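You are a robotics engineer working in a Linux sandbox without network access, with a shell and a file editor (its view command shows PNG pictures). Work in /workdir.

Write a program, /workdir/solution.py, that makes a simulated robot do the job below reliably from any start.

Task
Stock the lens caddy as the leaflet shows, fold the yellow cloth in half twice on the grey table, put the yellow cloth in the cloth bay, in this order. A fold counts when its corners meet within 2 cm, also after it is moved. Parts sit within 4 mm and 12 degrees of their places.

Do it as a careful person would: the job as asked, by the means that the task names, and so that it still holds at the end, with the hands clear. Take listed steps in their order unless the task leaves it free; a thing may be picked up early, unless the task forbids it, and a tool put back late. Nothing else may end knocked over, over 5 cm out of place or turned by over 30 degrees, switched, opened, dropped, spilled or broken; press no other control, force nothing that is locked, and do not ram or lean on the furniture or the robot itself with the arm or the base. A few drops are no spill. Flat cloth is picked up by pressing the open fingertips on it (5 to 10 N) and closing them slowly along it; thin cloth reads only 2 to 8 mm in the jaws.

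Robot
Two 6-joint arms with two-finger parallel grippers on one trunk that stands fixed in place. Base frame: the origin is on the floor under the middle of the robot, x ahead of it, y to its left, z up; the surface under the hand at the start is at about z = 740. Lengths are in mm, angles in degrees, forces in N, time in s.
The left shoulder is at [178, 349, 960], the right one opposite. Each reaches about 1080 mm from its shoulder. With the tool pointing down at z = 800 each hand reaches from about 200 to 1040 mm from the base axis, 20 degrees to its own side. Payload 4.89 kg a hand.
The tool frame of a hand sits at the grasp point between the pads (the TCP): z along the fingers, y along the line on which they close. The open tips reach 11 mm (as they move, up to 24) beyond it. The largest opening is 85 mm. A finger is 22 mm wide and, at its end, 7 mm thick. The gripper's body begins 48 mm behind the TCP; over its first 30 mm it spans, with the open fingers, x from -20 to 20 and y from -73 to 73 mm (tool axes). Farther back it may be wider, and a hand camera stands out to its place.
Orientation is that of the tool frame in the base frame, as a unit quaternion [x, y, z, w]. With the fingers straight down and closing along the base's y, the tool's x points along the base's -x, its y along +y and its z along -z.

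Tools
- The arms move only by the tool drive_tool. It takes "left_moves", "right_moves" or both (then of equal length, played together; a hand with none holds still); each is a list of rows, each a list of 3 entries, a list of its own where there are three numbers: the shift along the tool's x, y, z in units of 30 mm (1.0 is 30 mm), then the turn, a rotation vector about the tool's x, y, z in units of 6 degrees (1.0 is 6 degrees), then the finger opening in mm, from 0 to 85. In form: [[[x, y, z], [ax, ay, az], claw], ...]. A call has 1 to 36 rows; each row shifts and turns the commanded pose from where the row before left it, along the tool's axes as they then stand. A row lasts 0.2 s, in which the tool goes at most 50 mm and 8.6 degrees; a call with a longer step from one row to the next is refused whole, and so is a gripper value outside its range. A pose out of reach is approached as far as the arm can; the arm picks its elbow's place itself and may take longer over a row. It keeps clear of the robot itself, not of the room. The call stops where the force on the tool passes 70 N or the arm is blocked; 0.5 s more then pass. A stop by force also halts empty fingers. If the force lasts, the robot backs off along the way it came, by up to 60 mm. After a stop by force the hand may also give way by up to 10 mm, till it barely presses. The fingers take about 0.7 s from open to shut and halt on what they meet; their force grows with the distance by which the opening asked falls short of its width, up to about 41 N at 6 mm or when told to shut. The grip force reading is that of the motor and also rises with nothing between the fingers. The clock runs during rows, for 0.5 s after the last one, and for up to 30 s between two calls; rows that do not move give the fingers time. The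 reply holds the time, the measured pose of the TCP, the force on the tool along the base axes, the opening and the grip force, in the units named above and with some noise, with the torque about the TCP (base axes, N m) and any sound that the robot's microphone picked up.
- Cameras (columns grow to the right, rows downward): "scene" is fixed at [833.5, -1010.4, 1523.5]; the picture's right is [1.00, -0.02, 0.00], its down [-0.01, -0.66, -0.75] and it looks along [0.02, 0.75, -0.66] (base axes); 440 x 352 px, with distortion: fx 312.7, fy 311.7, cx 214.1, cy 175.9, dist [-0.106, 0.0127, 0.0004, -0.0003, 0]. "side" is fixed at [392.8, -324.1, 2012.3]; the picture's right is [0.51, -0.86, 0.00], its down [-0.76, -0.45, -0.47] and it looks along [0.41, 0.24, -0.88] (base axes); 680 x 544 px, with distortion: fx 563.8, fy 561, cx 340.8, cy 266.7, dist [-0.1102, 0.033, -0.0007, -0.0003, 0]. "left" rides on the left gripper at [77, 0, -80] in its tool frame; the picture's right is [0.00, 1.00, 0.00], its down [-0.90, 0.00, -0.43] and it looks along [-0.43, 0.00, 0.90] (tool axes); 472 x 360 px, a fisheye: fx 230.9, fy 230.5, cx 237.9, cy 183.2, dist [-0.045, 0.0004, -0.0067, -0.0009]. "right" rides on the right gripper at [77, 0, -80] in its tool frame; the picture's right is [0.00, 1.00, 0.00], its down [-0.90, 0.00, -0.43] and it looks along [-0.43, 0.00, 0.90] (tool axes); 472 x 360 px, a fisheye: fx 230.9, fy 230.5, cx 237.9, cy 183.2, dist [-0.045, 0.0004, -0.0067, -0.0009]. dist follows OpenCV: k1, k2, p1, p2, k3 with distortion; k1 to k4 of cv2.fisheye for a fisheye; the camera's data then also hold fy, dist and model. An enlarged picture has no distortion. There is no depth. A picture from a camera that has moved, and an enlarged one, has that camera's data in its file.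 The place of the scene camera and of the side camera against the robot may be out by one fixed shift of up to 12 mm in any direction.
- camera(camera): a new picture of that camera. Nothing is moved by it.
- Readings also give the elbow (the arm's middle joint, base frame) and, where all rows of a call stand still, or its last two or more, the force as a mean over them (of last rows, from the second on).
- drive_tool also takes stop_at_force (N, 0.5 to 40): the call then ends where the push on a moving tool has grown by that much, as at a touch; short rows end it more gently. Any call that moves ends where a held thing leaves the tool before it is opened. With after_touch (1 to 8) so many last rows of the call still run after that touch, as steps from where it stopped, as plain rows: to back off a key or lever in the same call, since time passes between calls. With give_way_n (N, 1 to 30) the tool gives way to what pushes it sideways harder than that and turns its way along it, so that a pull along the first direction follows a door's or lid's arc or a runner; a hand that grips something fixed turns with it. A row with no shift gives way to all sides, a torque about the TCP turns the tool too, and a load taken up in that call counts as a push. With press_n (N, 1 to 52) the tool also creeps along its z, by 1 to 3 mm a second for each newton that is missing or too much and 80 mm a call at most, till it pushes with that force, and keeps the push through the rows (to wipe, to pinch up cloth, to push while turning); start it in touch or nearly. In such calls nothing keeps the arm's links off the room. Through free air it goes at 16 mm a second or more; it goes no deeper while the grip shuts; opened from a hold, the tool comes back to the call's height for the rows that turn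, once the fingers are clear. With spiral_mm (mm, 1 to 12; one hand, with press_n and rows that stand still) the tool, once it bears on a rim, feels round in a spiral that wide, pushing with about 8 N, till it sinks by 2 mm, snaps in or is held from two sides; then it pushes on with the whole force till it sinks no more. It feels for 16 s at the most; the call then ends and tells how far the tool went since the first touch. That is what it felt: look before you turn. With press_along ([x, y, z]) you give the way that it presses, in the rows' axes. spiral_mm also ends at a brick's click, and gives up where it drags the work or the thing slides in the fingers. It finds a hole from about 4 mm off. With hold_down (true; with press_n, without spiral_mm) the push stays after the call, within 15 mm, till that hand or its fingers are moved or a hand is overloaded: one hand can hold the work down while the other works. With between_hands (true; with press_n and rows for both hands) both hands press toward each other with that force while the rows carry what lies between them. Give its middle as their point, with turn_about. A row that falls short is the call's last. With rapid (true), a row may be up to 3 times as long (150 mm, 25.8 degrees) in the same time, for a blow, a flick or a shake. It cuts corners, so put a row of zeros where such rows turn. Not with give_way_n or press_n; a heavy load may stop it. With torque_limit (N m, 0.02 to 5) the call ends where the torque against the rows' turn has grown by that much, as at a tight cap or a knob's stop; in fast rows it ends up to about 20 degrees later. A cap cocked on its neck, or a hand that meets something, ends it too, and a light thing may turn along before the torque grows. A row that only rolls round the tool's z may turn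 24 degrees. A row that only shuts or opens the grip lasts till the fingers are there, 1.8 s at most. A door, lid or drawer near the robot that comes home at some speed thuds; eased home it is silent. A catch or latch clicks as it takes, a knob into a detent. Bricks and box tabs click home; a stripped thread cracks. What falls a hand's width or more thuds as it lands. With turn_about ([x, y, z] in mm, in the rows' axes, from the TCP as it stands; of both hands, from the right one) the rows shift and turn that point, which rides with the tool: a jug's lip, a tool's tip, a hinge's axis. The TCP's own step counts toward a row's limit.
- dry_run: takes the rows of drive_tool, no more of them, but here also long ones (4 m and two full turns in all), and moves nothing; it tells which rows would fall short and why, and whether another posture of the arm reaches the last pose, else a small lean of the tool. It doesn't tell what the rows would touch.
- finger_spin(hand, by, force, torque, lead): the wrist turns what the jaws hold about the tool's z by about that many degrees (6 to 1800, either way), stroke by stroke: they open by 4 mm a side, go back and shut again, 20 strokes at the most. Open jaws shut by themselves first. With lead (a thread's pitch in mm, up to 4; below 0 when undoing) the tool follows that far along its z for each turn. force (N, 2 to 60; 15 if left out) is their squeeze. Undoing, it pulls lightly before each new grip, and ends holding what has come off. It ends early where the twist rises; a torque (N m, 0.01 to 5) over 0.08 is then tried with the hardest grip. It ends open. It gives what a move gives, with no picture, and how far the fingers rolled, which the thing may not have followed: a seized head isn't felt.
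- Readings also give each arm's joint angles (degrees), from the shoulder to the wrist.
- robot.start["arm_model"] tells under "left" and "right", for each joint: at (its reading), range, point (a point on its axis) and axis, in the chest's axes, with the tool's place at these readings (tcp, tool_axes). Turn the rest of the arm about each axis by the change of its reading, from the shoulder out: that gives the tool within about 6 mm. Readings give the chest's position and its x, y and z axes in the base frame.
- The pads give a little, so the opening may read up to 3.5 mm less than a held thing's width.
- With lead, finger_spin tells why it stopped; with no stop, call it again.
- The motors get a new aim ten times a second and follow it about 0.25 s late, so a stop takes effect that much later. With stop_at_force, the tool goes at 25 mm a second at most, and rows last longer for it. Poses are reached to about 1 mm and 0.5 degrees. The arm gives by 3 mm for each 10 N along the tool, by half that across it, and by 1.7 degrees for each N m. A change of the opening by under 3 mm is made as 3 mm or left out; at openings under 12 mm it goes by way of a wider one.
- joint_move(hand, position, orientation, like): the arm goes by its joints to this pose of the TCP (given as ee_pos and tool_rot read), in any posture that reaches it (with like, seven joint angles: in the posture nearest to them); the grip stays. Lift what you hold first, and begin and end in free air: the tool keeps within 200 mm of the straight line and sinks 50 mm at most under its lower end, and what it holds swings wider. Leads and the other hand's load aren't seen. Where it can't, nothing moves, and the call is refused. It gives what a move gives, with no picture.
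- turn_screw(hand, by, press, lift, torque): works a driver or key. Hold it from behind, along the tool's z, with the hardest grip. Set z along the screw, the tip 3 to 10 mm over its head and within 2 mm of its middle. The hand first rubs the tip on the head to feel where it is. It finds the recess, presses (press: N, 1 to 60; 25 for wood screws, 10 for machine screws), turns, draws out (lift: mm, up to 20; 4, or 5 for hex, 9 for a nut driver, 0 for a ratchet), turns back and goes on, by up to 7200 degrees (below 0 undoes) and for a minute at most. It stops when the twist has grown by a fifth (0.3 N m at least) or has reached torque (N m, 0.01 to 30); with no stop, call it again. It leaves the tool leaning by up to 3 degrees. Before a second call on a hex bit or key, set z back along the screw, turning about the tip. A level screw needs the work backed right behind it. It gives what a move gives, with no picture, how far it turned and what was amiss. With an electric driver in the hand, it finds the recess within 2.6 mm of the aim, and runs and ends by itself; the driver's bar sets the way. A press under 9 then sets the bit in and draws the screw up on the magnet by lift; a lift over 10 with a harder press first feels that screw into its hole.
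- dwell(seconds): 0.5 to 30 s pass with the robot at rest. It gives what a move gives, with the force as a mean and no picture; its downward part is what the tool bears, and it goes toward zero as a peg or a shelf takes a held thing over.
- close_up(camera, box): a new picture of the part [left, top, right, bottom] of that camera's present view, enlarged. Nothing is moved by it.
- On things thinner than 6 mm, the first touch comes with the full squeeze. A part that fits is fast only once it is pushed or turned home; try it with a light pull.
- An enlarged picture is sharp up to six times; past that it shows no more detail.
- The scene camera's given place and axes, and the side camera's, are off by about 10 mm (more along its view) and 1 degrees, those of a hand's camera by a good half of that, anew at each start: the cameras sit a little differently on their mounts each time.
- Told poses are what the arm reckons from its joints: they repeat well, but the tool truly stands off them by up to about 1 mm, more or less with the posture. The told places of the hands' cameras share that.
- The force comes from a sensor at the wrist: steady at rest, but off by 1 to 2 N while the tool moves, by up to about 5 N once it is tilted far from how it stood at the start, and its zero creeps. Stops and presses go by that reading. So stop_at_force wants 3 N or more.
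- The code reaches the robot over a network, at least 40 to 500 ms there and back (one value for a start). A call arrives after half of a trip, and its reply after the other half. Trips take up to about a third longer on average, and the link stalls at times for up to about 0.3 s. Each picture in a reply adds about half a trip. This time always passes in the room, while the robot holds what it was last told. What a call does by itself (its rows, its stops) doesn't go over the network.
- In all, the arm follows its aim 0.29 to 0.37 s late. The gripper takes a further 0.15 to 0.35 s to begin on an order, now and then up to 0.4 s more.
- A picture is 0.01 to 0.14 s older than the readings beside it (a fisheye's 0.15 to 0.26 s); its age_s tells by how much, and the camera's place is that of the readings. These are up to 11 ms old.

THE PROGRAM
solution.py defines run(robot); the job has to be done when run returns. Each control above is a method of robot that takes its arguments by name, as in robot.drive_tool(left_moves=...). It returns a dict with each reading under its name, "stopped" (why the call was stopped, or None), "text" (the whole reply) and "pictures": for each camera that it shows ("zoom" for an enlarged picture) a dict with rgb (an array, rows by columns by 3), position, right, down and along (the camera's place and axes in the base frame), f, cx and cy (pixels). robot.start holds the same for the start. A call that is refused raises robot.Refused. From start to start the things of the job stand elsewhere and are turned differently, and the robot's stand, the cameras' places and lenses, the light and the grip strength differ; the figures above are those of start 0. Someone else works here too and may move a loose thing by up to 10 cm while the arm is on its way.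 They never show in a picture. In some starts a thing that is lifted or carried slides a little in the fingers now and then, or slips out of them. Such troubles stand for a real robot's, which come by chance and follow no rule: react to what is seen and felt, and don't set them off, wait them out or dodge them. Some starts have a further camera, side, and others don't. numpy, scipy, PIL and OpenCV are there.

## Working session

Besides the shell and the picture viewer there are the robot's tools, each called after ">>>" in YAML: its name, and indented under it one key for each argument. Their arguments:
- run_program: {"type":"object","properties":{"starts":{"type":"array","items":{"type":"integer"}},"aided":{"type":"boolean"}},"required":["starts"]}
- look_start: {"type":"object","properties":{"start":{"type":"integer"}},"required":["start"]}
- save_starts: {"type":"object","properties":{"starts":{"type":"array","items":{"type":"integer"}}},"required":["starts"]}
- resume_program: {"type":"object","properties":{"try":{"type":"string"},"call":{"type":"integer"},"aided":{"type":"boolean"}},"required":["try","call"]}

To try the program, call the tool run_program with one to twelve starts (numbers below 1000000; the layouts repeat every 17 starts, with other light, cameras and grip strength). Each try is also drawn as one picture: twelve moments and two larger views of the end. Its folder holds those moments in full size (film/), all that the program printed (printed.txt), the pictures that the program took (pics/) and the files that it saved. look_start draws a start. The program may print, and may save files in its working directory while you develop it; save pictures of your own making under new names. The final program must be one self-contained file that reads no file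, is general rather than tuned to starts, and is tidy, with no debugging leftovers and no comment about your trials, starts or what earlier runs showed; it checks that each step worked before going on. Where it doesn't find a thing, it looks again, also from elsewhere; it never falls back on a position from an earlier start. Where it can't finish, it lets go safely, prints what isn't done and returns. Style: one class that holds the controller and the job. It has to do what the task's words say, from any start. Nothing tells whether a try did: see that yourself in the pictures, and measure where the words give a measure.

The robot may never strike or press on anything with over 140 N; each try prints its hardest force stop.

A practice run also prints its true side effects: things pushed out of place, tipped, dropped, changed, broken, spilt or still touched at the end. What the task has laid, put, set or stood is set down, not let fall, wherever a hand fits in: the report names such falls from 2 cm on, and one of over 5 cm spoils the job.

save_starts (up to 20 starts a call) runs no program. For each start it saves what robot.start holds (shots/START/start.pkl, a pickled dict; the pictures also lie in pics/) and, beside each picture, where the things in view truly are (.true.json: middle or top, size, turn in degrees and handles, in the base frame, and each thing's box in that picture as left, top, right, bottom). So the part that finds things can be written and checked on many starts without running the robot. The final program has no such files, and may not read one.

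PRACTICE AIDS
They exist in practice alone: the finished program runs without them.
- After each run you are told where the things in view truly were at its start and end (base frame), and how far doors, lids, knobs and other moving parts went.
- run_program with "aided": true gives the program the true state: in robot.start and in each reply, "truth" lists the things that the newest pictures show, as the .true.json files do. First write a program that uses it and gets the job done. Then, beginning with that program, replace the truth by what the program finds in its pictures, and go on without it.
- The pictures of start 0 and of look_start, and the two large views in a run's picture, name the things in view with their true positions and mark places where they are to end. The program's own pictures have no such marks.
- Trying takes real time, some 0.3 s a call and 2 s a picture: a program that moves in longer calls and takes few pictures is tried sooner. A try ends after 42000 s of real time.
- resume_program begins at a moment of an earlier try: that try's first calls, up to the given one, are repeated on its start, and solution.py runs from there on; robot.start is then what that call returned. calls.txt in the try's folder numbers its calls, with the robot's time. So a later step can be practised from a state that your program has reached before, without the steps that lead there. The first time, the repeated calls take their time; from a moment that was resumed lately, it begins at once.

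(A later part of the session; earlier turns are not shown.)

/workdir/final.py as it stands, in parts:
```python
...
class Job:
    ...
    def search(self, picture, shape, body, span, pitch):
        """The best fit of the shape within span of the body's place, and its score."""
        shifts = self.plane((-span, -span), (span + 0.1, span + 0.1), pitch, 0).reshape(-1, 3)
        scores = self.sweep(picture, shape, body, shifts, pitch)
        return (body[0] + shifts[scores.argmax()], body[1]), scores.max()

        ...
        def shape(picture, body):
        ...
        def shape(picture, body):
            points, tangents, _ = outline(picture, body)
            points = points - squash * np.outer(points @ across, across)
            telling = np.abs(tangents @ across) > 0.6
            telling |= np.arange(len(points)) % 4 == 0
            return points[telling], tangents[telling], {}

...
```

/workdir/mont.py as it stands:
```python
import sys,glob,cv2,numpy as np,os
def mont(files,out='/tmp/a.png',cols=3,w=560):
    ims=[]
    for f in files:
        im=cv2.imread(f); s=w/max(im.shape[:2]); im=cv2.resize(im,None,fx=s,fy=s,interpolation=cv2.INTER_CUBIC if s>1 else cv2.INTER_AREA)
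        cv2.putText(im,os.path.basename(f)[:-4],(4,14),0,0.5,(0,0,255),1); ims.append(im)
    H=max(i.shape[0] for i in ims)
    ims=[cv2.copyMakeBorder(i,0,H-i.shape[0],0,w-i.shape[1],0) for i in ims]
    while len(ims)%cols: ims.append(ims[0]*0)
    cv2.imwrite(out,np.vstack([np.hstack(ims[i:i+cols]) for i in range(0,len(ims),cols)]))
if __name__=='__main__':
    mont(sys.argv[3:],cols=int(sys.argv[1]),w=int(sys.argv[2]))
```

```bash
cd /workdir; cat > t90.py <<'E'
import sys,re,glob,json,numpy as np
for d in sorted(glob.glob('runs/04[678]_start*')):
    try: L=open(d+'/log.txt').read().splitlines()
    except: continue
    folds=0; seq=[]
    for l in L:
        m=re.search(r'PAIRS folds (\d)',l)
        if m: folds=int(m.group(1))
        if 'STEP' in l:
            if seq and any(t=='drawn' for t,_ in seq) and f0==1 and any(t=='placed' for t,_ in seq):
                q=dict(seq); z=q['hang'][:,2]; held=np.argsort(-z)[:2]; free=np.argsort(-z)[2:]
                free=free[np.argsort(q['placed'][free,2])]; held=held[np.argsort(q['placed'][held,2])]
                print(d[5:], 'side', 'L' if q['placed'][:,1].mean()>q['hang'][:,1].mean()-1 else 'R')
                for t,x in seq:
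                    if t in('shut','hang'): print('   %-7s'%t,'free2-1',x[free[1]]-x[free[0]],'held2-1',x[held[1]]-x[held[0]])
                    elif t in('look','placed','opened','drawn'): 
                        o=q['drawn'][free[0]]*[1,1,0]+[0,0,740]
                        print('   %-7s'%t,*['%-15s'%str((x[i]-o).tolist()).replace(' ','') for i in (*free,*held)])
            seq=[]; f0=folds
        m=re.search(r'CL (\w+) (\[\[.*?\]\])',l)
        if m: seq.append((m.group(1),np.array(json.loads(m.group(2)))))
E
python3 t90.py | grep -v "look" | head -150
```

```text
046_start60 side R
   shut    free2-1 [ 1  0 -5] held2-1 [0 2 1]
   hang    free2-1 [-26   1  -1] held2-1 [1 1 0]
   placed  [0,0,1]         [0,0,5]         [6,3,29]        [5,4,30]       
   opened  [0,0,1]         [0,0,5]         [8,3,31]        [12,6,36]      
   drawn   [0,0,1]         [0,-1,2]        [-5,0,4]        [-3,2,13]      
046_start63 side R
   shut    free2-1 [-4 -2 -1] held2-1 [-4  1  5]
   hang    free2-1 [-1  8 -4] held2-1 [0 1 5]
   placed  [0,0,1]         [-1,6,5]        [14,2,23]       [11,3,28]      
   opened  [0,0,1]         [-1,6,4]        [16,2,25]       [16,4,34]      
   drawn   [0,0,1]         [-1,5,3]        [3,1,3]         [3,1,14]       
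046_start64 side R
   shut    free2-1 [ 3 13 -2] held2-1 [-2  3  4]
   hang    free2-1 [-7 14 -2] held2-1 [0 2 3]
   placed  [0,0,1]         [-2,16,4]       [9,0,27]        [7,3,30]       
   opened  [0,0,1]         [-1,16,5]       [12,1,27]       [10,3,30]      
   drawn   [0,0,1]         [-2,16,3]       [1,-2,2]        [1,0,4]        
046_start65 side R
   shut    free2-1 [ 1  9 -1] held2-1 [0 2 1]
   hang    free2-1 [-15  12   0] held2-1 [0 3 0]
   placed  [0,1,1]         [-1,12,6]       [7,-2,28]       [6,1,29]       
   opened  [0,1,1]         [-1,12,6]       [9,-2,28]       [9,1,30]       
   drawn   [0,0,1]         [-2,11,2]       [0,-6,1]        [1,-3,5]       
046_start66 side R
   shut    free2-1 [-1  0 -1] held2-1 [-3  5  4]
   hang    free2-1 [-25  15  -4] held2-1 [0 4 4]
   placed  [37,-2,1]       [34,7,13]       [183,19,134]    [183,23,138]   
   opened  [0,0,1]         [-4,10,12]      [229,19,26]     [237,24,27]    
   drawn   [0,0,1]         [-4,10,12]      [242,19,9]      [252,22,3]     
046_start70 side L
   shut    free2-1 [ 1  0 -2] held2-1 [-2 -1  4]
   hang    free2-1 [-11  -6  -2] held2-1 [1 0 3]
   placed  [0,0,1]         [-3,-5,3]       [9,0,26]        [7,-1,30]      
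   opened  [0,0,1]         [-3,-5,3]       [11,0,26]       [10,0,29]      
   drawn   [0,0,1]         [-3,-5,2]       [2,3,1]         [1,2,4]        
046_start71 side L
   shut    free2-1 [1 0 3] held2-1 [-4 -2  6]
   hang    free2-1 [-6  9  7] held2-1 [ 0 -1  6]
   placed  [1,0,2]         [4,8,3]         [14,4,25]       [9,2,31]       
   opened  [1,0,2]         [5,8,3]         [17,3,27]       [15,0,35]      
   drawn   [0,0,2]         [4,8,3]         [7,5,11]        [5,4,14]       
047_start72 side L
   shut    free2-1 [ 4 -5 -1] held2-1 [-4 -4  6]
   hang    free2-1 [ -8 -22  -6] held2-1 [ 0 -4  5]
   placed  [0,0,1]         [-2,-13,2]      [12,-1,28]      [8,-4,33]      
   opened  [0,0,1]         [-1,-13,2]      [14,-1,28]      [9,-5,34]      
   drawn   [0,0,1]         [-2,-12,2]      [5,2,1]         [2,0,3]        
047_start74 side L
   shut    free2-1 [ 0  1 -1] held2-1 [-1 -1  3]
   hang    free2-1 [-13   0  -2] held2-1 [ 1 -2  2]
   placed  [0,0,1]         [-2,-2,4]       [8,-2,31]       [7,-4,33]      
   opened  [0,0,1]         [-2,-2,4]       [9,-3,31]       [7,-4,34]      
   drawn   [0,0,1]         [-3,-2,2]       [-1,0,3]        [0,0,4]        
047_start75 side L
   shut    free2-1 [-1  7 -5] held2-1 [-4 -1  5]
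   hang    free2-1 [-7  0 -4] held2-1 [ 0 -1  5]
   placed  [0,0,1]         [-3,-2,4]       [8,-1,27]       [5,-2,32]      
   opened  [0,0,1]         [-3,-2,5]       [10,-2,27]      [8,-2,32]      
   drawn   [0,0,1]         [-3,-2,3]       [0,1,3]         [-1,1,5]       
047_start78 side L
   shut    free2-1 [-2  3  2] held2-1 [-4  2  5]
   hang    free2-1 [-12  -5  -2] held2-1 [0 1 5]
   placed  [0,0,1]         [-8,-8,1]       [12,-4,25]      [9,-2,30]      
   opened  [0,0,1]         [-7,-8,1]       [14,-3,24]      [10,-2,30]     
   drawn   [0,0,1]         [-7,-8,1]       [6,-1,7]        [1,1,8]        
047_start79 side L
   shut    free2-1 [ 0  5 -1] held2-1 [-3 12  4]
   hang    free2-1 [-8  4  0] held2-1 [ 0 12  4]
   placed  [0,0,2]         [-2,1,3]        [6,-16,29]      [5,-3,33]      
   opened  [0,0,2]         [-2,0,3]        [9,-17,31]      [7,-5,35]      
   drawn   [0,0,2]         [-3,1,3]        [-5,-9,3]       [-2,1,4]       
047_start80 side L
   shut    free2-1 [ 1 -4 -3] held2-1 [-4 -3  5]
   hang    free2-1 [-10  -9  -5] held2-1 [ 0 -3  5]
   placed  [0,-1,1]        [-4,-10,10]     [8,-4,27]       [4,-6,32]      
   opened  [0,-1,1]        [-4,-10,10]     [10,-4,28]      [7,-4,34]      
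   drawn   [0,0,1]         [-6,-10,4]      [-1,-1,2]       [-3,-2,5]      
047_start81 side L
   shut    free2-1 [ 1  0 -2] held2-1 [-1 -6  2]
   hang    free2-1 [-19   1  -4] held2-1 [ 0 -7  2]
   placed  [0,0,1]         [1,-4,2]        [10,0,28]       [8,-7,30]      
   opened  [0,0,1]         [1,-4,2]        [12,0,28]       [12,-6,33]     
   drawn   [0,0,1]         [0,-4,2]        [1,2,2]         [1,-3,9]       
047_start82 side R
   shut    free2-1 [-3 -3 -3] held2-1 [-1 10  1]
   hang    free2-1 [-9  2  0] held2-1 [ 0 10  1]
   placed  [0,0,1]         [2,1,3]         [10,1,28]       [9,11,30]      
   opened  [0,0,1]         [2,1,4]         [13,1,29]       [12,12,31]     
   drawn   [0,0,1]         [1,1,2]         [1,-1,3]        [3,8,5]        
048_start85 side L
   shut    free2-1 [17  8 -1] held2-1 [-2 -3  1]
   hang    free2-1 [-10   3  -7] held2-1 [-1 -3  3]
   placed  [4,0,10]        [6,-4,19]       [19,1,30]       [18,-2,31]     
   opened  [3,0,10]        [5,-5,19]       [19,1,30]       [18,-2,31]     
   drawn   [0,0,6]         [1,-3,12]       [9,2,10]        [4,-2,11]      
048_start86 side L
   shut    free2-1 [3 3 0] held2-1 [-4  8  6]
   hang    free2-1 [-20  -4  -5] held2-1 [0 8 5]
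   placed  [0,-1,3]        [-4,-3,7]       [14,-11,27]     [11,-4,32]     
   opened  [0,0,3]         [-4,-3,6]       [17,-10,27]     [15,-3,34]     
   drawn   [0,0,1]         [-4,-3,2]       [2,-8,5]        [1,-1,6]       
048_start88 side L
   shut    free2-1 [ 2 -3 -4] held2-1 [-1 -6  2]
   hang    free2-1 [-11  -4  -4] held2-1 [ 0 -6  1]
   placed  [0,-1,1]        [-4,-7,4]       [8,-3,29]       [7,-9,31]      
   opened  [0,-1,1]        [-4,-7,4]       [10,-2,28]      [12,-9,34]     
   drawn   [0,0,1]         [-4,-7,3]       [1,-2,2]        [0,-6,14]      
048_start89 side R
   shut    free2-1 [  1  -4 -13] held2-1 [-1  2  3]
   hang    free2-1 [-22  -6   1] held2-1 [0 2 2]
   placed  [0,0,1]         [0,1,10]        [11,3,27]       [9,5,30]       
   opened  [0,0,1]         [0,1,9]         [12,3,28]       [15,5,34]      
   drawn   [0,0,1]         [-1,1,7]        [0,1,8]         [1,1,15]       
048_start90 side L
   shut    free2-1 [6 2 0] held2-1 [0 4 0]
   hang    free2-1 [-2  4 -4] held2-1 [ 1  4 -1]
   placed  [0,0,1]         [-2,1,2]        [11,-3,28]      [11,0,28]      
   opened  [0,0,1]         [-2,1,2]        [16,-4,30]      [18,-1,32]     
   drawn   [0,0,1]         [-2,1,1]        [4,-1,6]        [4,2,9]        
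048_start91 side L
   shut    free2-1 [ 1 -1 -4] held2-1 [-1 -2  2]
   hang    free2-1 [-9 -7 -5] held2-1 [ 1 -2  1]
   placed  [0,0,1]         [-5,-8,4]       [11,1,28]       [10,-2,29]     
   opened  [0,0,1]         [-5,-8,4]       [14,1,29]       [15,0,29]      
   drawn   [0,0,1]         [-6,-8,1]       [4,4,8]         [5,2,9]        
048_start92 side L
   shut    free2-1 [ 1 -4 -2] held2-1 [ -3 -10   5]
   hang    free2-1 [ -6 -10  -3] held2-1 [  0 -11   4]
   placed  [0,0,1]         [-1,-7,2]       [12,-3,31]      [7,-13,36]     
   opened  [1,0,1]         [0,-7,2]        [14,-3,31]      [13,-15,40]    
   drawn   [0,0,1]         [-1,-6,3]       [2,1,3]         [-3,-6,13]     
048_start93 side R
   shut    free2-1 [-1  0 -3] held2-1 [-3  0  3]
   hang    free2-1 [-17  -6   6] held2-1 [-1  0  5]
   placed  [0,0,2]         [6,-1,5]        [13,2,27]       [10,1,30]      
   opened  [0,0,2]         [6,-1,5]        [15,4,29]       [12,3,31]      
   drawn   [0,0,2]         [6,-1,3]        [3,1,6]         [-5,-1,6]      
048_start94 side R
   shut    free2-1 [ 1 -2 -7] held2-1 [-2  1  3]
   hang    free2-1 [-3  3 -4] held2-1 [0 0 3]
   placed  [0,0,1]         [-1,0,5]        [10,5,30]       [8,5,34]       
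   opened  [0,0,1]         [-1,0,5]        [10,6,32]       [10,7,38]      
   drawn   [0,0,1]         [-1,0,3]        [-4,3,4]        [-4,2,6]       
048_start95 side L
   shut    free2-1 [13  0 -3] held2-1 [-10  -9  11]
   hang    free2-1 [-10  -8 -16] held2-1 [-1 -9 13]
   placed  [0,0,1]         [-14,-5,1]      [-3,-6,27]      [-13,-15,38]   
   opened  [0,0,1]         [-14,-5,1]      [-1,-5,28]      [-11,-14,38]   
   drawn   [0,0,1]         [-15,-5,2]      [-13,-2,2]      [-21,-9,6]     
```

```bash
cd /workdir; for d in 047_start72 047_start78 048_start91 046_start64 047_start80 047_start74; do echo $d; grep -n "free" runs/$d/log.txt | tail -9 | cut -c1-200; done; sed -n '/def see_corner/,/return corner/p' src/75_fold.py
```

```text
047_start72
365: 3896  980.7 c505 n123 free
366: 3902  980.7 c506 n125 free
367: 3902  980.7 c506  free corners 1 blunt [4.8,4.3,0.2] shifts [[9.2,12.9],[-10.6,18.8]] err [[-1.4,0.6,1.0],[-3.4,-11.4,2.0]] [[15.9,107.0,2.0],[17.9,119.0,1.0]]
370: 3969  985.8 c508 n127 free
371: 3974  985.8 c509 n129 free
372: 3974  985.8 c509  free corners 1 blunt [2.2,2.6,-5.1] shifts [[1.4,0.7],[3.9,-1.5]] err [[-0.8,0.9,1.0],[-3.8,-12.1,2.0]] [[13.0,108.5,2.0],[39.0,112.5,73.0]]
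375: 4025  989.6 c511 n131 free
376: 4030  989.6 c512 n133 free
377: 4030  989.6 c512  free corners 1 blunt [2.6,0.6,-8.5] shifts [[0.5,1.2],[-2.0,-1.6]] err [[-2.3,-0.4,1.0],[5.7,-5.4,33.0]] [[15.0,110.1,2.0],[25.0,118.1,33.0]]
047_start78
304: 3248  838.6 c423 n104 free
305: 3254  838.6 c424 n106 free
306: 3254  838.6 c424  free corners 1 blunt [11.7,3.2,-3.3] shifts [[5.7,12.5],[-9.6,16.8]] err [[-2.3,2.3,1.0],[-6.3,-7.7,2.0]] [[11.0,110.3,2.0],[15.0,120.3,1.0]]
309: 3335  843.9 c426 n108 free
310: 3341  843.9 c427 n110 free
311: 3341  843.9 c427  free corners 1 blunt [5.3,2.0,-5.5] shifts [[3.5,1.6],[2.4,0.6]] err [[-1.8,1.7,1.0],[-6.8,-8.3,2.0]] [[11.6,110.6,2.0],[43.6,110.6,65.0]]
314: 3402  847.8 c429 n112 free
315: 3408  847.8 c430 n114 free
316: 3408  847.8 c430  free corners 1 blunt [6.0,1.0,-9.6] shifts [[-0.7,1.0],[-0.6,0.0]] err [[-1.1,0.6,1.0],[7.9,-2.4,30.0]] [[10.2,110.6,1.0],[30.2,115.6,24.0]]
048_start91
338: 4990  904.4 c462 n117 free
339: 4996  904.4 c463 n119 free
340: 4996  904.4 c463  free corners 1 blunt [10.5,7.3,-7.1] shifts [[1.9,22.6],[-13.3,16.5]] err [[-1.3,1.7,1.0],[-5.3,-6.3,5.0]] [[11.4,114.5,5.0],[15.4,122.5,1.0]]
343: 5078  909.5 c465 n121 free
344: 5084  909.5 c466 n123 free
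345: 5084  909.5 c466  free corners 1 blunt [7.5,9.5,-3.1] shifts [[-1.7,1.3],[5.9,-1.8]] err [[-0.6,0.4,1.0],[-5.6,-7.6,4.0]] [[3.5,116.3,4.0],[37.5,117.3,70.0]]
348: 5191  913.6 c468 n125 free
349: 5203  913.6 c469 n127 free
350: 5203  913.6 c469  free corners 1 blunt [7.0,10.7,-8.0] shifts [[-1.9,0.2],[1.0,-1.2]] err [[-0.8,0.3,1.0],[10.2,-1.7,29.0]] [[0.5,116.5,4.0],[16.5,123.5,29.0]]
046_start64
261: 2433  720.9 c390 n108 free
262: 2437  720.9 c391 n110 free
263: 2437  720.9 c391  free corners 0 blunt [6.0,7.0] shifts [[-2.6,1.1],[2.9,-0.4]] err [[-1.1,1.5,1.0]] [[-0.0,-0.3,1.0]]
308: 2875  809.8 c441 n124 free
309: 2879  809.8 c442 n126 free
310: 2879  809.8 c442  free corners 1 blunt [9.0,7.0] shifts [[-13.4,-23.6],[5.2,-25.9]] err [[17.9,-105.1,5.0],[17.9,-120.1,1.0]] [[-0.5,-1.7,1.0],[-0.5,13.3,5.0]]
313: 2935  814.8 c444 n128 free
314: 2939  814.8 c445 n130 free
315: 2939  814.8 c445  free corners 1 blunt [4.0,6.0] shifts [[8.6,2.4],[-0.9,-0.9]] err [[8.3,-107.5,5.0],[31.3,-116.5,70.0]] [[-0.6,-0.8,1.0],[-0.6,14.2,5.0]]
047_start80
440: 4635 1284.2 c641 n154 free
441: 4640 1284.2 c642 n156 free
442: 4640 1284.2 c642  free corners 1 blunt [12.3,5.9,-4.6] shifts [[4.4,10.1],[-8.4,16.6]] err [[-3.1,-3.9,9.0],[0.9,5.1,1.0]] [[9.6,112.3,9.0],[13.6,121.3,1.0]]
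445: 4702 1289.2 c644 n158 free
446: 4706 1289.2 c645 n160 free
447: 4706 1289.2 c645  free corners 1 blunt [6.0,0.8,-5.0] shifts [[3.5,3.5],[4.0,-1.6]] err [[-1.6,1.5,1.0],[-6.6,-6.5,9.0]] [[5.6,114.9,9.0],[30.6,111.9,72.0]]
450: 4763 1293.0 c647 n162 free
451: 4770 1293.0 c648 n164 free
452: 4770 1293.0 c648  free corners 1 blunt [4.0,0.9,-9.6] shifts [[-0.8,-0.1],[-0.6,-0.0]] err [[-0.9,1.6,1.0],[4.1,-3.4,33.0]] [[7.2,113.9,10.0],[16.2,117.9,33.0]]
047_start74
352: 4341 1100.6 c469 n117 free
353: 4354 1100.6 c470 n119 free
354: 4354 1100.6 c470  free corners 1 blunt [7.8,2.0,-9.5] shifts [[-0.5,7.2],[-6.3,9.5]] err [[-0.6,1.1,3.0],[1.4,3.1,2.0]] [[7.6,122.7,3.0],[9.6,124.7,2.0]]
357: 4433 1107.0 c472 n121 free
358: 4444 1107.0 c473 n123 free
359: 4444 1107.0 c473  free corners 1 blunt [5.1,0.5,-8.0] shifts [[0.6,1.6],[1.0,-1.0]] err [[-1.2,-0.6,4.0],[0.8,1.4,2.0]] [[33.5,118.7,72.0],[6.5,123.7,4.0]]
362: 4524 1112.1 c475 n125 free
363: 4536 1112.1 c476 n127 free
364: 4536 1112.1 c476  free corners 1 blunt [5.2,1.2,-8.7] shifts [[0.3,0.4],[-0.7,-0.2]] err [[0.5,1.0,1.0],[-1.5,-1.0,4.0]] [[17.3,122.0,33.0],[7.3,124.0,4.0]]
    def see_corner(self, hand, guess, heading):
        """That corner near a guess, as the hand's camera shows it; or None.

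        Returns where on the table it appears, the cloth's points round it, and the camera's place.
        """
        ways = self.corner_ways(hand, heading)
        grid = np.r_[guess[:2], TABLE_Z + 2] + self.plane((-60, -80), (60, 50), 1.0, 0)[..., :2] @ ways
        picture = self.look(hand, grid[::20, ::20])
        mask = self.cloth_mask(picture, self.project(picture, grid), 300)
        self.keep("free", dict(p=picture, guess=guess, t=self.truth("yellow cloth")))
        if mask is None:
            return None
        reach = grid[mask] @ ways.sum(0)
        corner = grid[mask][reach >= reach.max() - 2].mean(0)
        self.note("free", picture=picture, marks=corner)
        return corner, grid[mask], picture["eye"]
```

```bash
cd /workdir/runs; python3 ../mont.py 4 480 047_start72/n123* 047_start72/n127* 047_start72/n131* 047_start78/n104* 047_start78/n108* 047_start78/n112* 048_start91/n117* 048_start91/n121* 048_start91/n125* 046_start64/n126* 046_start64/n130* 047_start80/n158*
```

```text
(no output)
```

View /tmp/a.png

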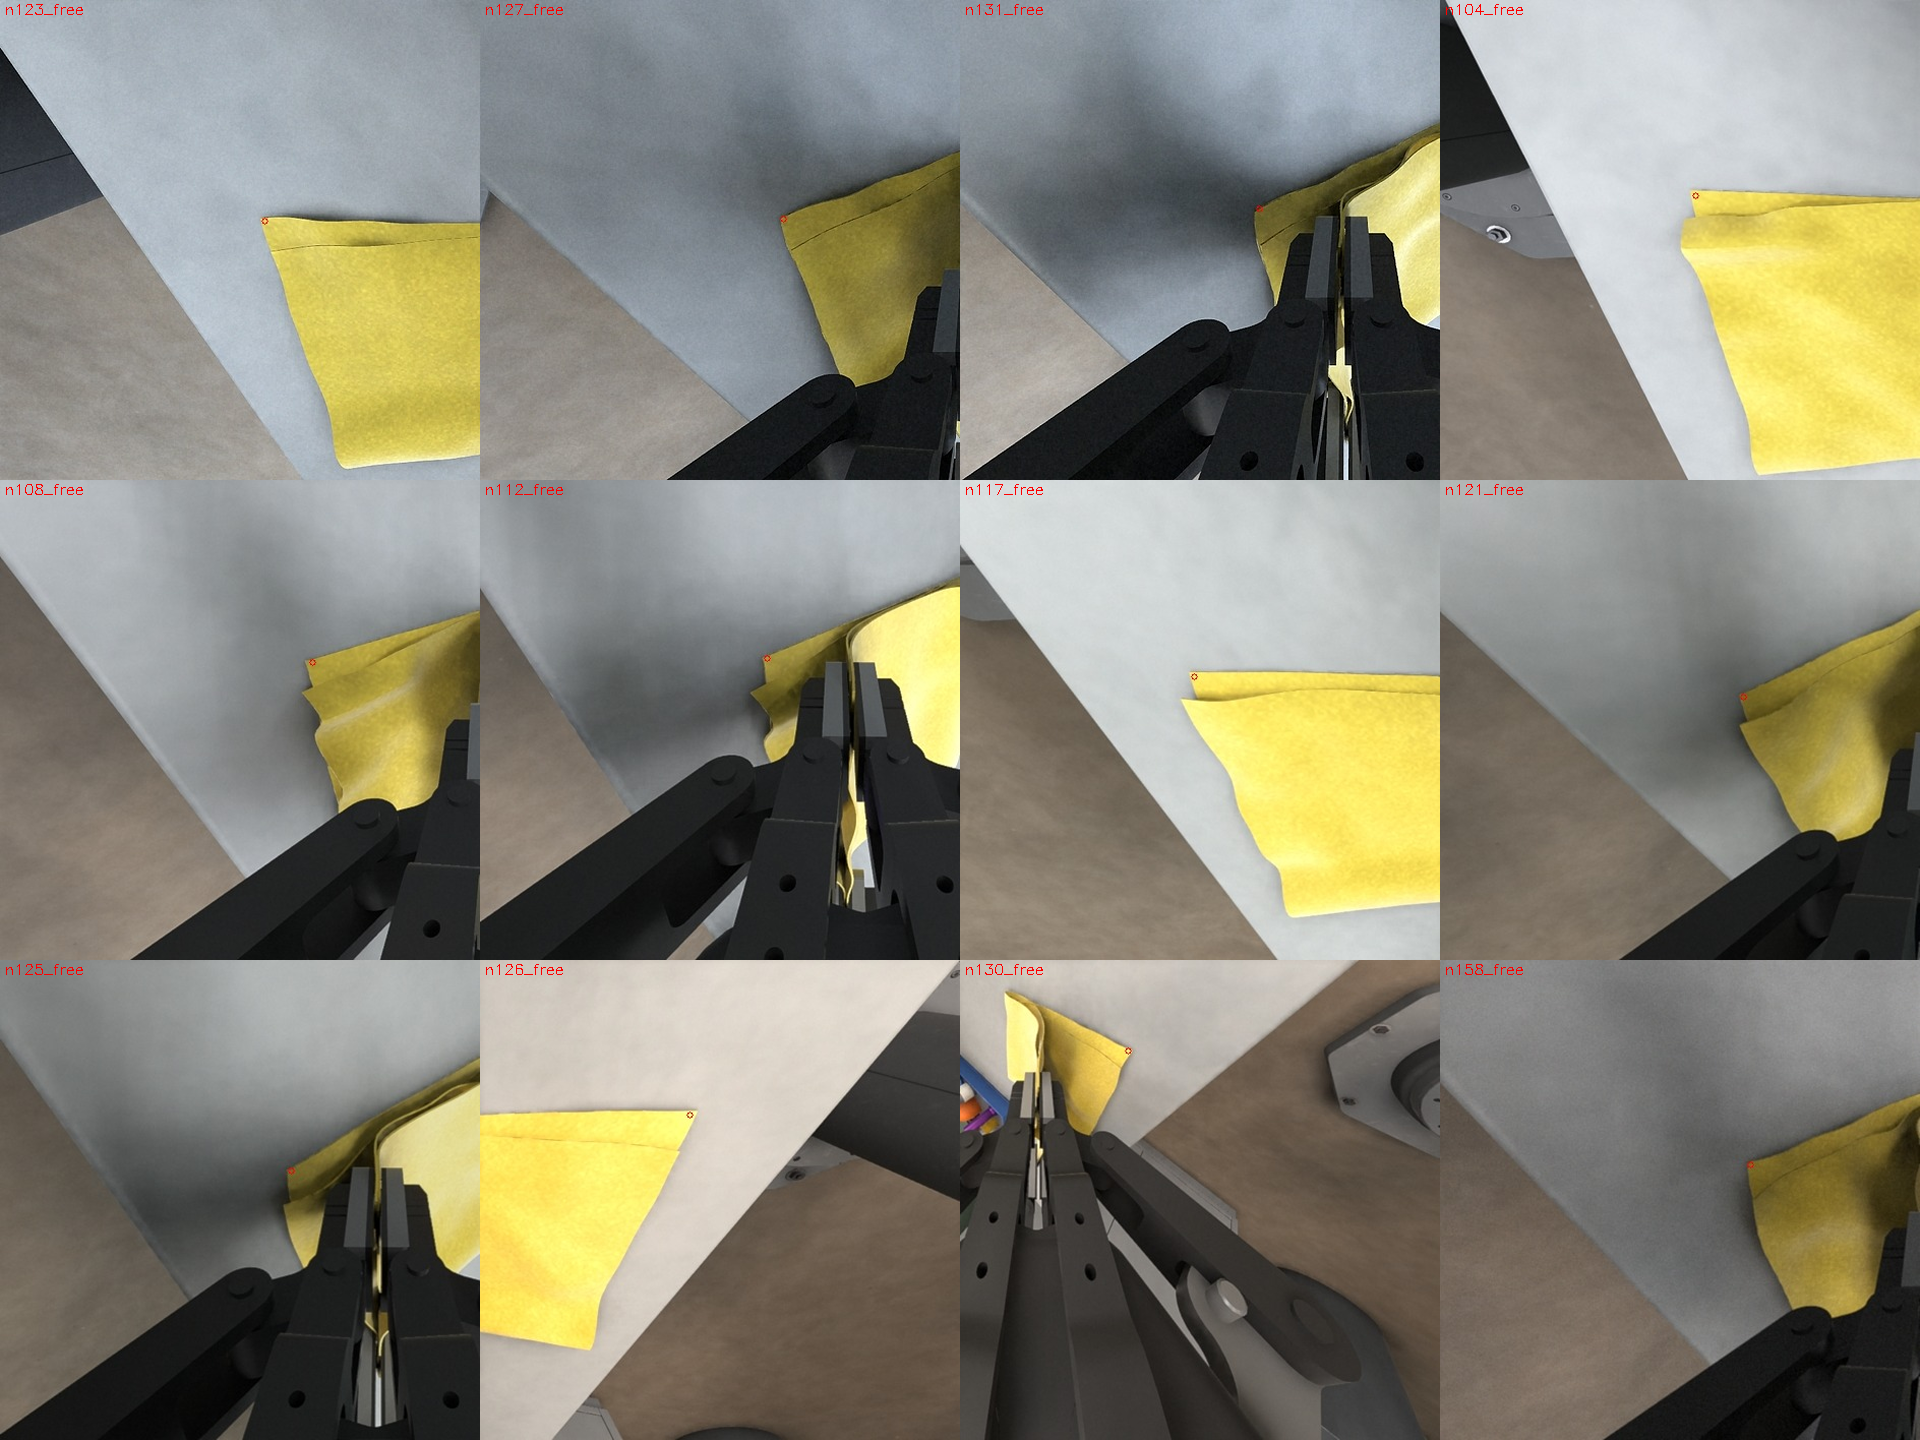

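```bash
cd /workdir; cat > t91.py <<'E'
import sys,re,glob,json,numpy as np
rows=[]
for d in sorted(glob.glob('runs/04[678]_start*')):
    try: L=open(d+'/log.txt').read().splitlines()
    except: continue
    folds=0; seq=[]
    for l in L:
        m=re.search(r'PAIRS folds (\d)',l)
        if m: folds=int(m.group(1))
        if 'STEP' in l:
            if seq and any(t=='drawn' for t,_ in seq) and f0==1 and any(t=='placed' for t,_ in seq):
                q=dict(seq); z=q['hang'][:,2]; held=np.argsort(-z)[:2]; free=np.argsort(-z)[2:]
                free=free[np.argsort(q['placed'][free,2])]; held=held[np.argsort(q['placed'][held,2])]
                x=q['drawn'][[*free,*held]].astype(float); x-=x[0]
                sgn=-1 if x[0,1]+q['drawn'][free[0],1]>cen else 1
                if np.abs(x).max()<40: rows.append((d[5:],sgn,x*[1,sgn,1]))
            seq=[]; f0=folds
        m=re.search(r'slide \w+ \S+ .*\[(\S+?),(\S+?),[^\[]*$',l)
        if m: cen=float(m.group(2))
        m=re.search(r'CL (\w+) (\[\[.*?\]\])',l)
        if m: seq.append((m.group(1),np.array(json.loads(m.group(2)))))
for n,s,x in rows: print(n,s,*['%-14s'%str(r.astype(int).tolist()).replace(' ','') for r in x[1:]])
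X=np.array([x for _,_,x in rows]); X[...,2]=np.minimum(X[...,2],8)
def mp(X): return np.linalg.norm(X[:,:,None]-X[:,None],axis=-1).max((1,2))
print(X.mean(0).round(1),X.std(0).round(1))
for dx in (-4,-3,-2,-1,0):
    for dy in (0,2,3,4,6):
        Y=X.copy(); Y[:,2:]+=[dx,dy,0]; m=mp(Y); print(dx,dy,m.mean().round(1),np.sort(m)[-6:].round())
Y=X.copy(); Y[:,2:,:2]+=(X[:,:2,:2].mean(1)-X[:,2:,:2].mean(1))[:,None]; m=mp(Y); print('oracle',m.mean().round(1),np.sort(m)[-6:].round())
E
python3 t91.py; for s in 96 101 103; do ls runs/049_start$s/pics/*.png | sort -t/ -k4 -n | tail -34 | sed 's/.*\///; s/.png//' | tr '\n' ' '; echo; done
```

```text
046_start60 1 [0,-1,1]       [-5,0,3]       [-3,2,12]     
046_start63 1 [-1,5,2]       [3,1,2]        [3,1,13]      
046_start64 1 [-2,16,2]      [1,-2,1]       [1,0,3]       
046_start65 1 [-2,11,1]      [0,-6,0]       [1,-3,4]      
046_start70 -1 [-3,5,1]       [2,-3,0]       [1,-2,3]      
046_start71 -1 [4,-8,1]       [7,-5,9]       [5,-4,12]     
047_start72 -1 [-2,12,1]      [5,-2,0]       [2,0,2]       
047_start74 -1 [-3,2,1]       [-1,0,2]       [0,0,3]       
047_start75 -1 [-3,2,2]       [0,-1,2]       [-1,-1,4]     
047_start78 -1 [-7,8,0]       [6,1,6]        [1,-1,7]      
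047_start79 -1 [-3,-1,1]      [-5,9,1]       [-2,-1,2]     
047_start80 -1 [-6,10,3]      [-1,1,1]       [-3,2,4]      
047_start81 -1 [0,4,1]        [1,-2,1]       [1,3,8]       
047_start82 1 [1,1,1]        [1,-1,2]       [3,8,4]       
048_start85 -1 [1,3,6]        [9,-2,4]       [4,2,5]       
048_start86 -1 [-4,3,1]       [2,8,4]        [1,1,5]       
048_start88 -1 [-4,7,2]       [1,2,1]        [0,6,13]      
048_start89 1 [-1,1,6]       [0,1,7]        [1,1,14]      
048_start90 -1 [-2,-1,0]      [4,1,5]        [4,-2,8]      
048_start91 -1 [-6,8,0]       [4,-4,7]       [5,-2,8]      
048_start92 -1 [-1,6,2]       [2,-1,2]       [-3,6,12]     
048_start93 1 [6,-1,1]       [3,1,4]        [-5,-1,4]     
048_start94 1 [-1,0,2]       [-4,3,3]       [-4,2,5]      
048_start95 -1 [-15,5,1]      [-13,2,1]      [-21,9,5]     
[[ 0.   0.   0. ]
 [-2.2  4.   1.6]
 [ 0.9  0.   2.8]
 [-0.4  1.1  5.5]] [[0.  0.  0. ]
 [3.9 5.1 1.5]
 [4.4 3.4 2.3]
 [5.1 3.3 2.2]]
-4 0 11.6 [14. 15. 15. 17. 18. 27.]
-4 2 11.6 [14. 14. 15. 15. 16. 28.]
-4 3 11.8 [14. 14. 15. 16. 16. 28.]
-4 4 12.2 [13. 15. 16. 16. 16. 29.]
-4 6 13.0 [15. 16. 16. 16. 18. 30.]
-3 0 11.4 [14. 15. 16. 17. 18. 26.]
-3 2 11.4 [14. 14. 14. 15. 16. 27.]
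-3 3 11.6 [13. 14. 14. 15. 16. 27.]
-3 4 12.0 [13. 14. 15. 15. 16. 28.]
-3 6 12.8 [15. 16. 16. 16. 17. 29.]
-2 0 11.3 [14. 15. 16. 17. 18. 25.]
-2 2 11.3 [13. 13. 15. 15. 16. 26.]
-2 3 11.5 [14. 14. 14. 14. 16. 26.]
-2 4 11.8 [13. 14. 14. 15. 16. 27.]
-2 6 12.7 [15. 15. 15. 16. 17. 28.]
-1 0 11.2 [15. 15. 17. 17. 18. 24.]
-1 2 11.3 [13. 14. 15. 15. 16. 25.]
-1 3 11.5 [13. 14. 14. 15. 16. 26.]
-1 4 11.8 [13. 14. 14. 14. 16. 26.]
-1 6 12.6 [15. 15. 15. 16. 16. 27.]
0 0 11.3 [16. 16. 17. 17. 18. 23.]
0 2 11.4 [14. 15. 15. 16. 16. 24.]
0 3 11.5 [13. 14. 15. 15. 16. 25.]
0 4 11.8 [13. 14. 15. 15. 16. 25.]
0 6 12.6 [15. 15. 15. 16. 16. 26.]
oracle 9.2 [11. 11. 12. 12. 16. 16.]
491_right 492_zoom 494_zoom 496_zoom 499_right 507_right 508_zoom 510_zoom 512_zoom 517_zoom 518_zoom 525_zoom 526_zoom 528_zoom 529_zoom 531_zoom 532_zoom 540_right 541_zoom 543_zoom 545_zoom 548_right 556_right 557_zoom 559_zoom 561_zoom 564_left 567_left 580_left 581_zoom 583_zoom 585_zoom 587_left 589_zoom 
440_right 441_zoom 443_zoom 445_zoom 448_right 456_right 457_zoom 459_zoom 461_zoom 466_zoom 467_zoom 474_zoom 475_zoom 477_zoom 478_zoom 480_zoom 481_zoom 489_right 490_zoom 492_zoom 494_zoom 497_right 505_right 506_zoom 509_zoom 511_zoom 514_left 517_left 531_left 532_zoom 534_zoom 536_zoom 538_left 540_zoom 
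425_right 426_zoom 428_zoom 430_zoom 433_right 441_right 442_zoom 444_zoom 446_zoom 451_zoom 452_zoom 459_zoom 460_zoom 462_zoom 463_zoom 465_zoom 466_zoom 474_right 475_zoom 477_zoom 479_zoom 482_right 490_right 491_zoom 493_zoom 495_zoom 499_left 502_left 515_left 516_zoom 518_zoom 520_zoom 522_left 524_zoom 
```

```bash
cd /workdir/runs; f=""; for n in 508 517 518 525 526 529 541 557; do f="$f 049_start96/pics/${n}_zoom.png"; done; for n in 457 466 467 474 475 478 490 506; do f="$f 049_start101/pics/${n}_zoom.png"; done; for n in 442 451 452 459 460 462 475 491; do f="$f 049_start103/pics/${n}_zoom.png"; done; python3 ../mont.py 4 400 $f; python3 -c "
import cv2
im=cv2.imread('/tmp/a.png'); h=im.shape[0]//3
cv2.imwrite('/tmp/b.png',im[:2*h]); cv2.imwrite('/tmp/c.png',im[2*h:])"
```

```text
(no output)
```

View /tmp/b.png

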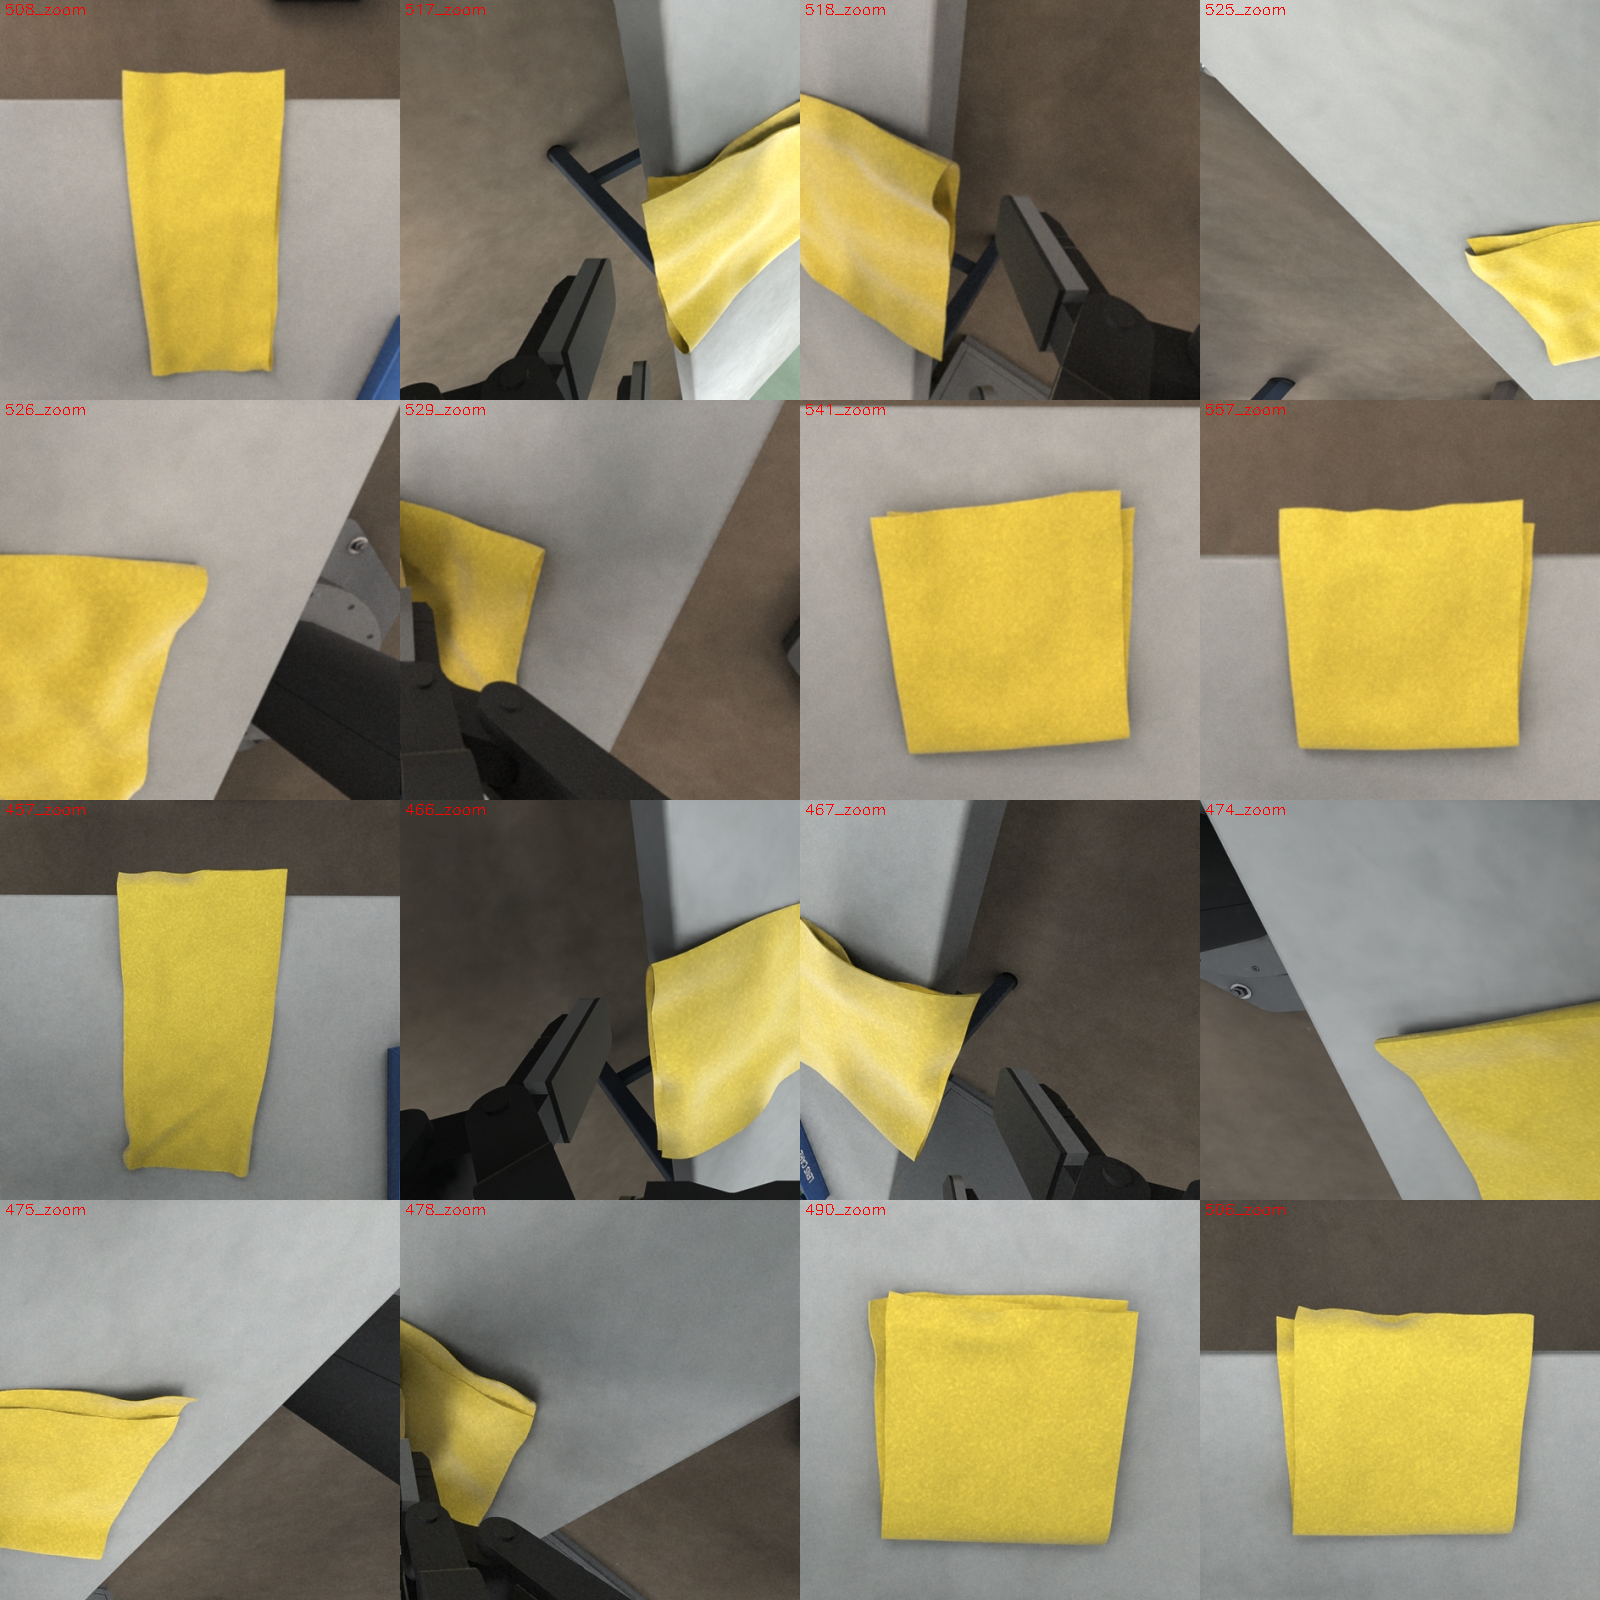

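View /tmp/c.png

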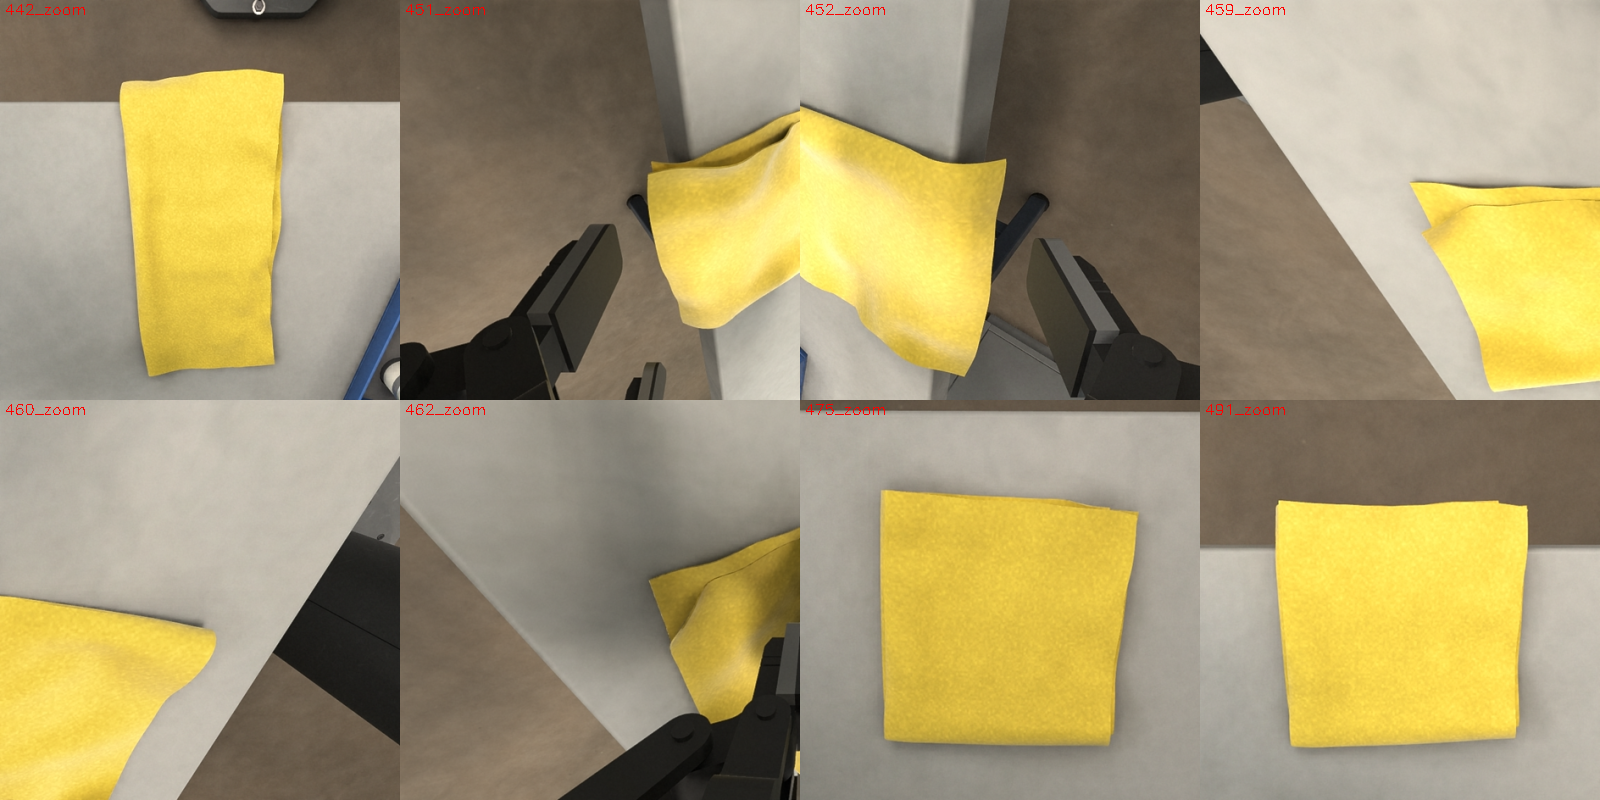

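>>> save_starts:
  starts: [96,97,98,99,100,101,102,103,104,105,106,107]

```text
shots/96: start.pkl, pics/000_scene.true.json, pics/000_right.true.json, pics/000_left.true.json, pics/000_side.true.json
shots/97: start.pkl, pics/000_scene.true.json, pics/000_right.true.json, pics/000_left.true.json, pics/000_side.true.json
shots/98: start.pkl, pics/000_scene.true.json, pics/000_right.true.json, pics/000_left.true.json, pics/000_side.true.json
shots/99: start.pkl, pics/000_scene.true.json, pics/000_right.true.json, pics/000_left.true.json, pics/000_side.true.json
shots/100: start.pkl, pics/000_scene.true.json, pics/000_right.true.json, pics/000_left.true.json, pics/000_side.true.json
shots/101: start.pkl, pics/000_scene.true.json, pics/000_right.true.json, pics/000_left.true.json, pics/000_side.true.json
shots/102: start.pkl, pics/000_scene.true.json, pics/000_right.true.json, pics/000_left.true.json, pics/000_side.true.json
shots/103: start.pkl, pics/000_scene.true.json, pics/000_right.true.json, pics/000_left.true.json, pics/000_side.true.json
shots/104: start.pkl, pics/000_scene.true.json, pics/000_right.true.json, pics/000_left.true.json, pics/000_side.true.json
shots/105: start.pkl, pics/000_scene.true.json, pics/000_right.true.json, pics/000_left.true.json, pics/000_side.true.json
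shots/106: start.pkl, pics/000_scene.true.json, pics/000_right.true.json, pics/000_left.true.json, pics/000_side.true.json
shots/107: start.pkl, pics/000_scene.true.json, pics/000_right.true.json, pics/000_left.true.json, pics/000_side.true.json
```

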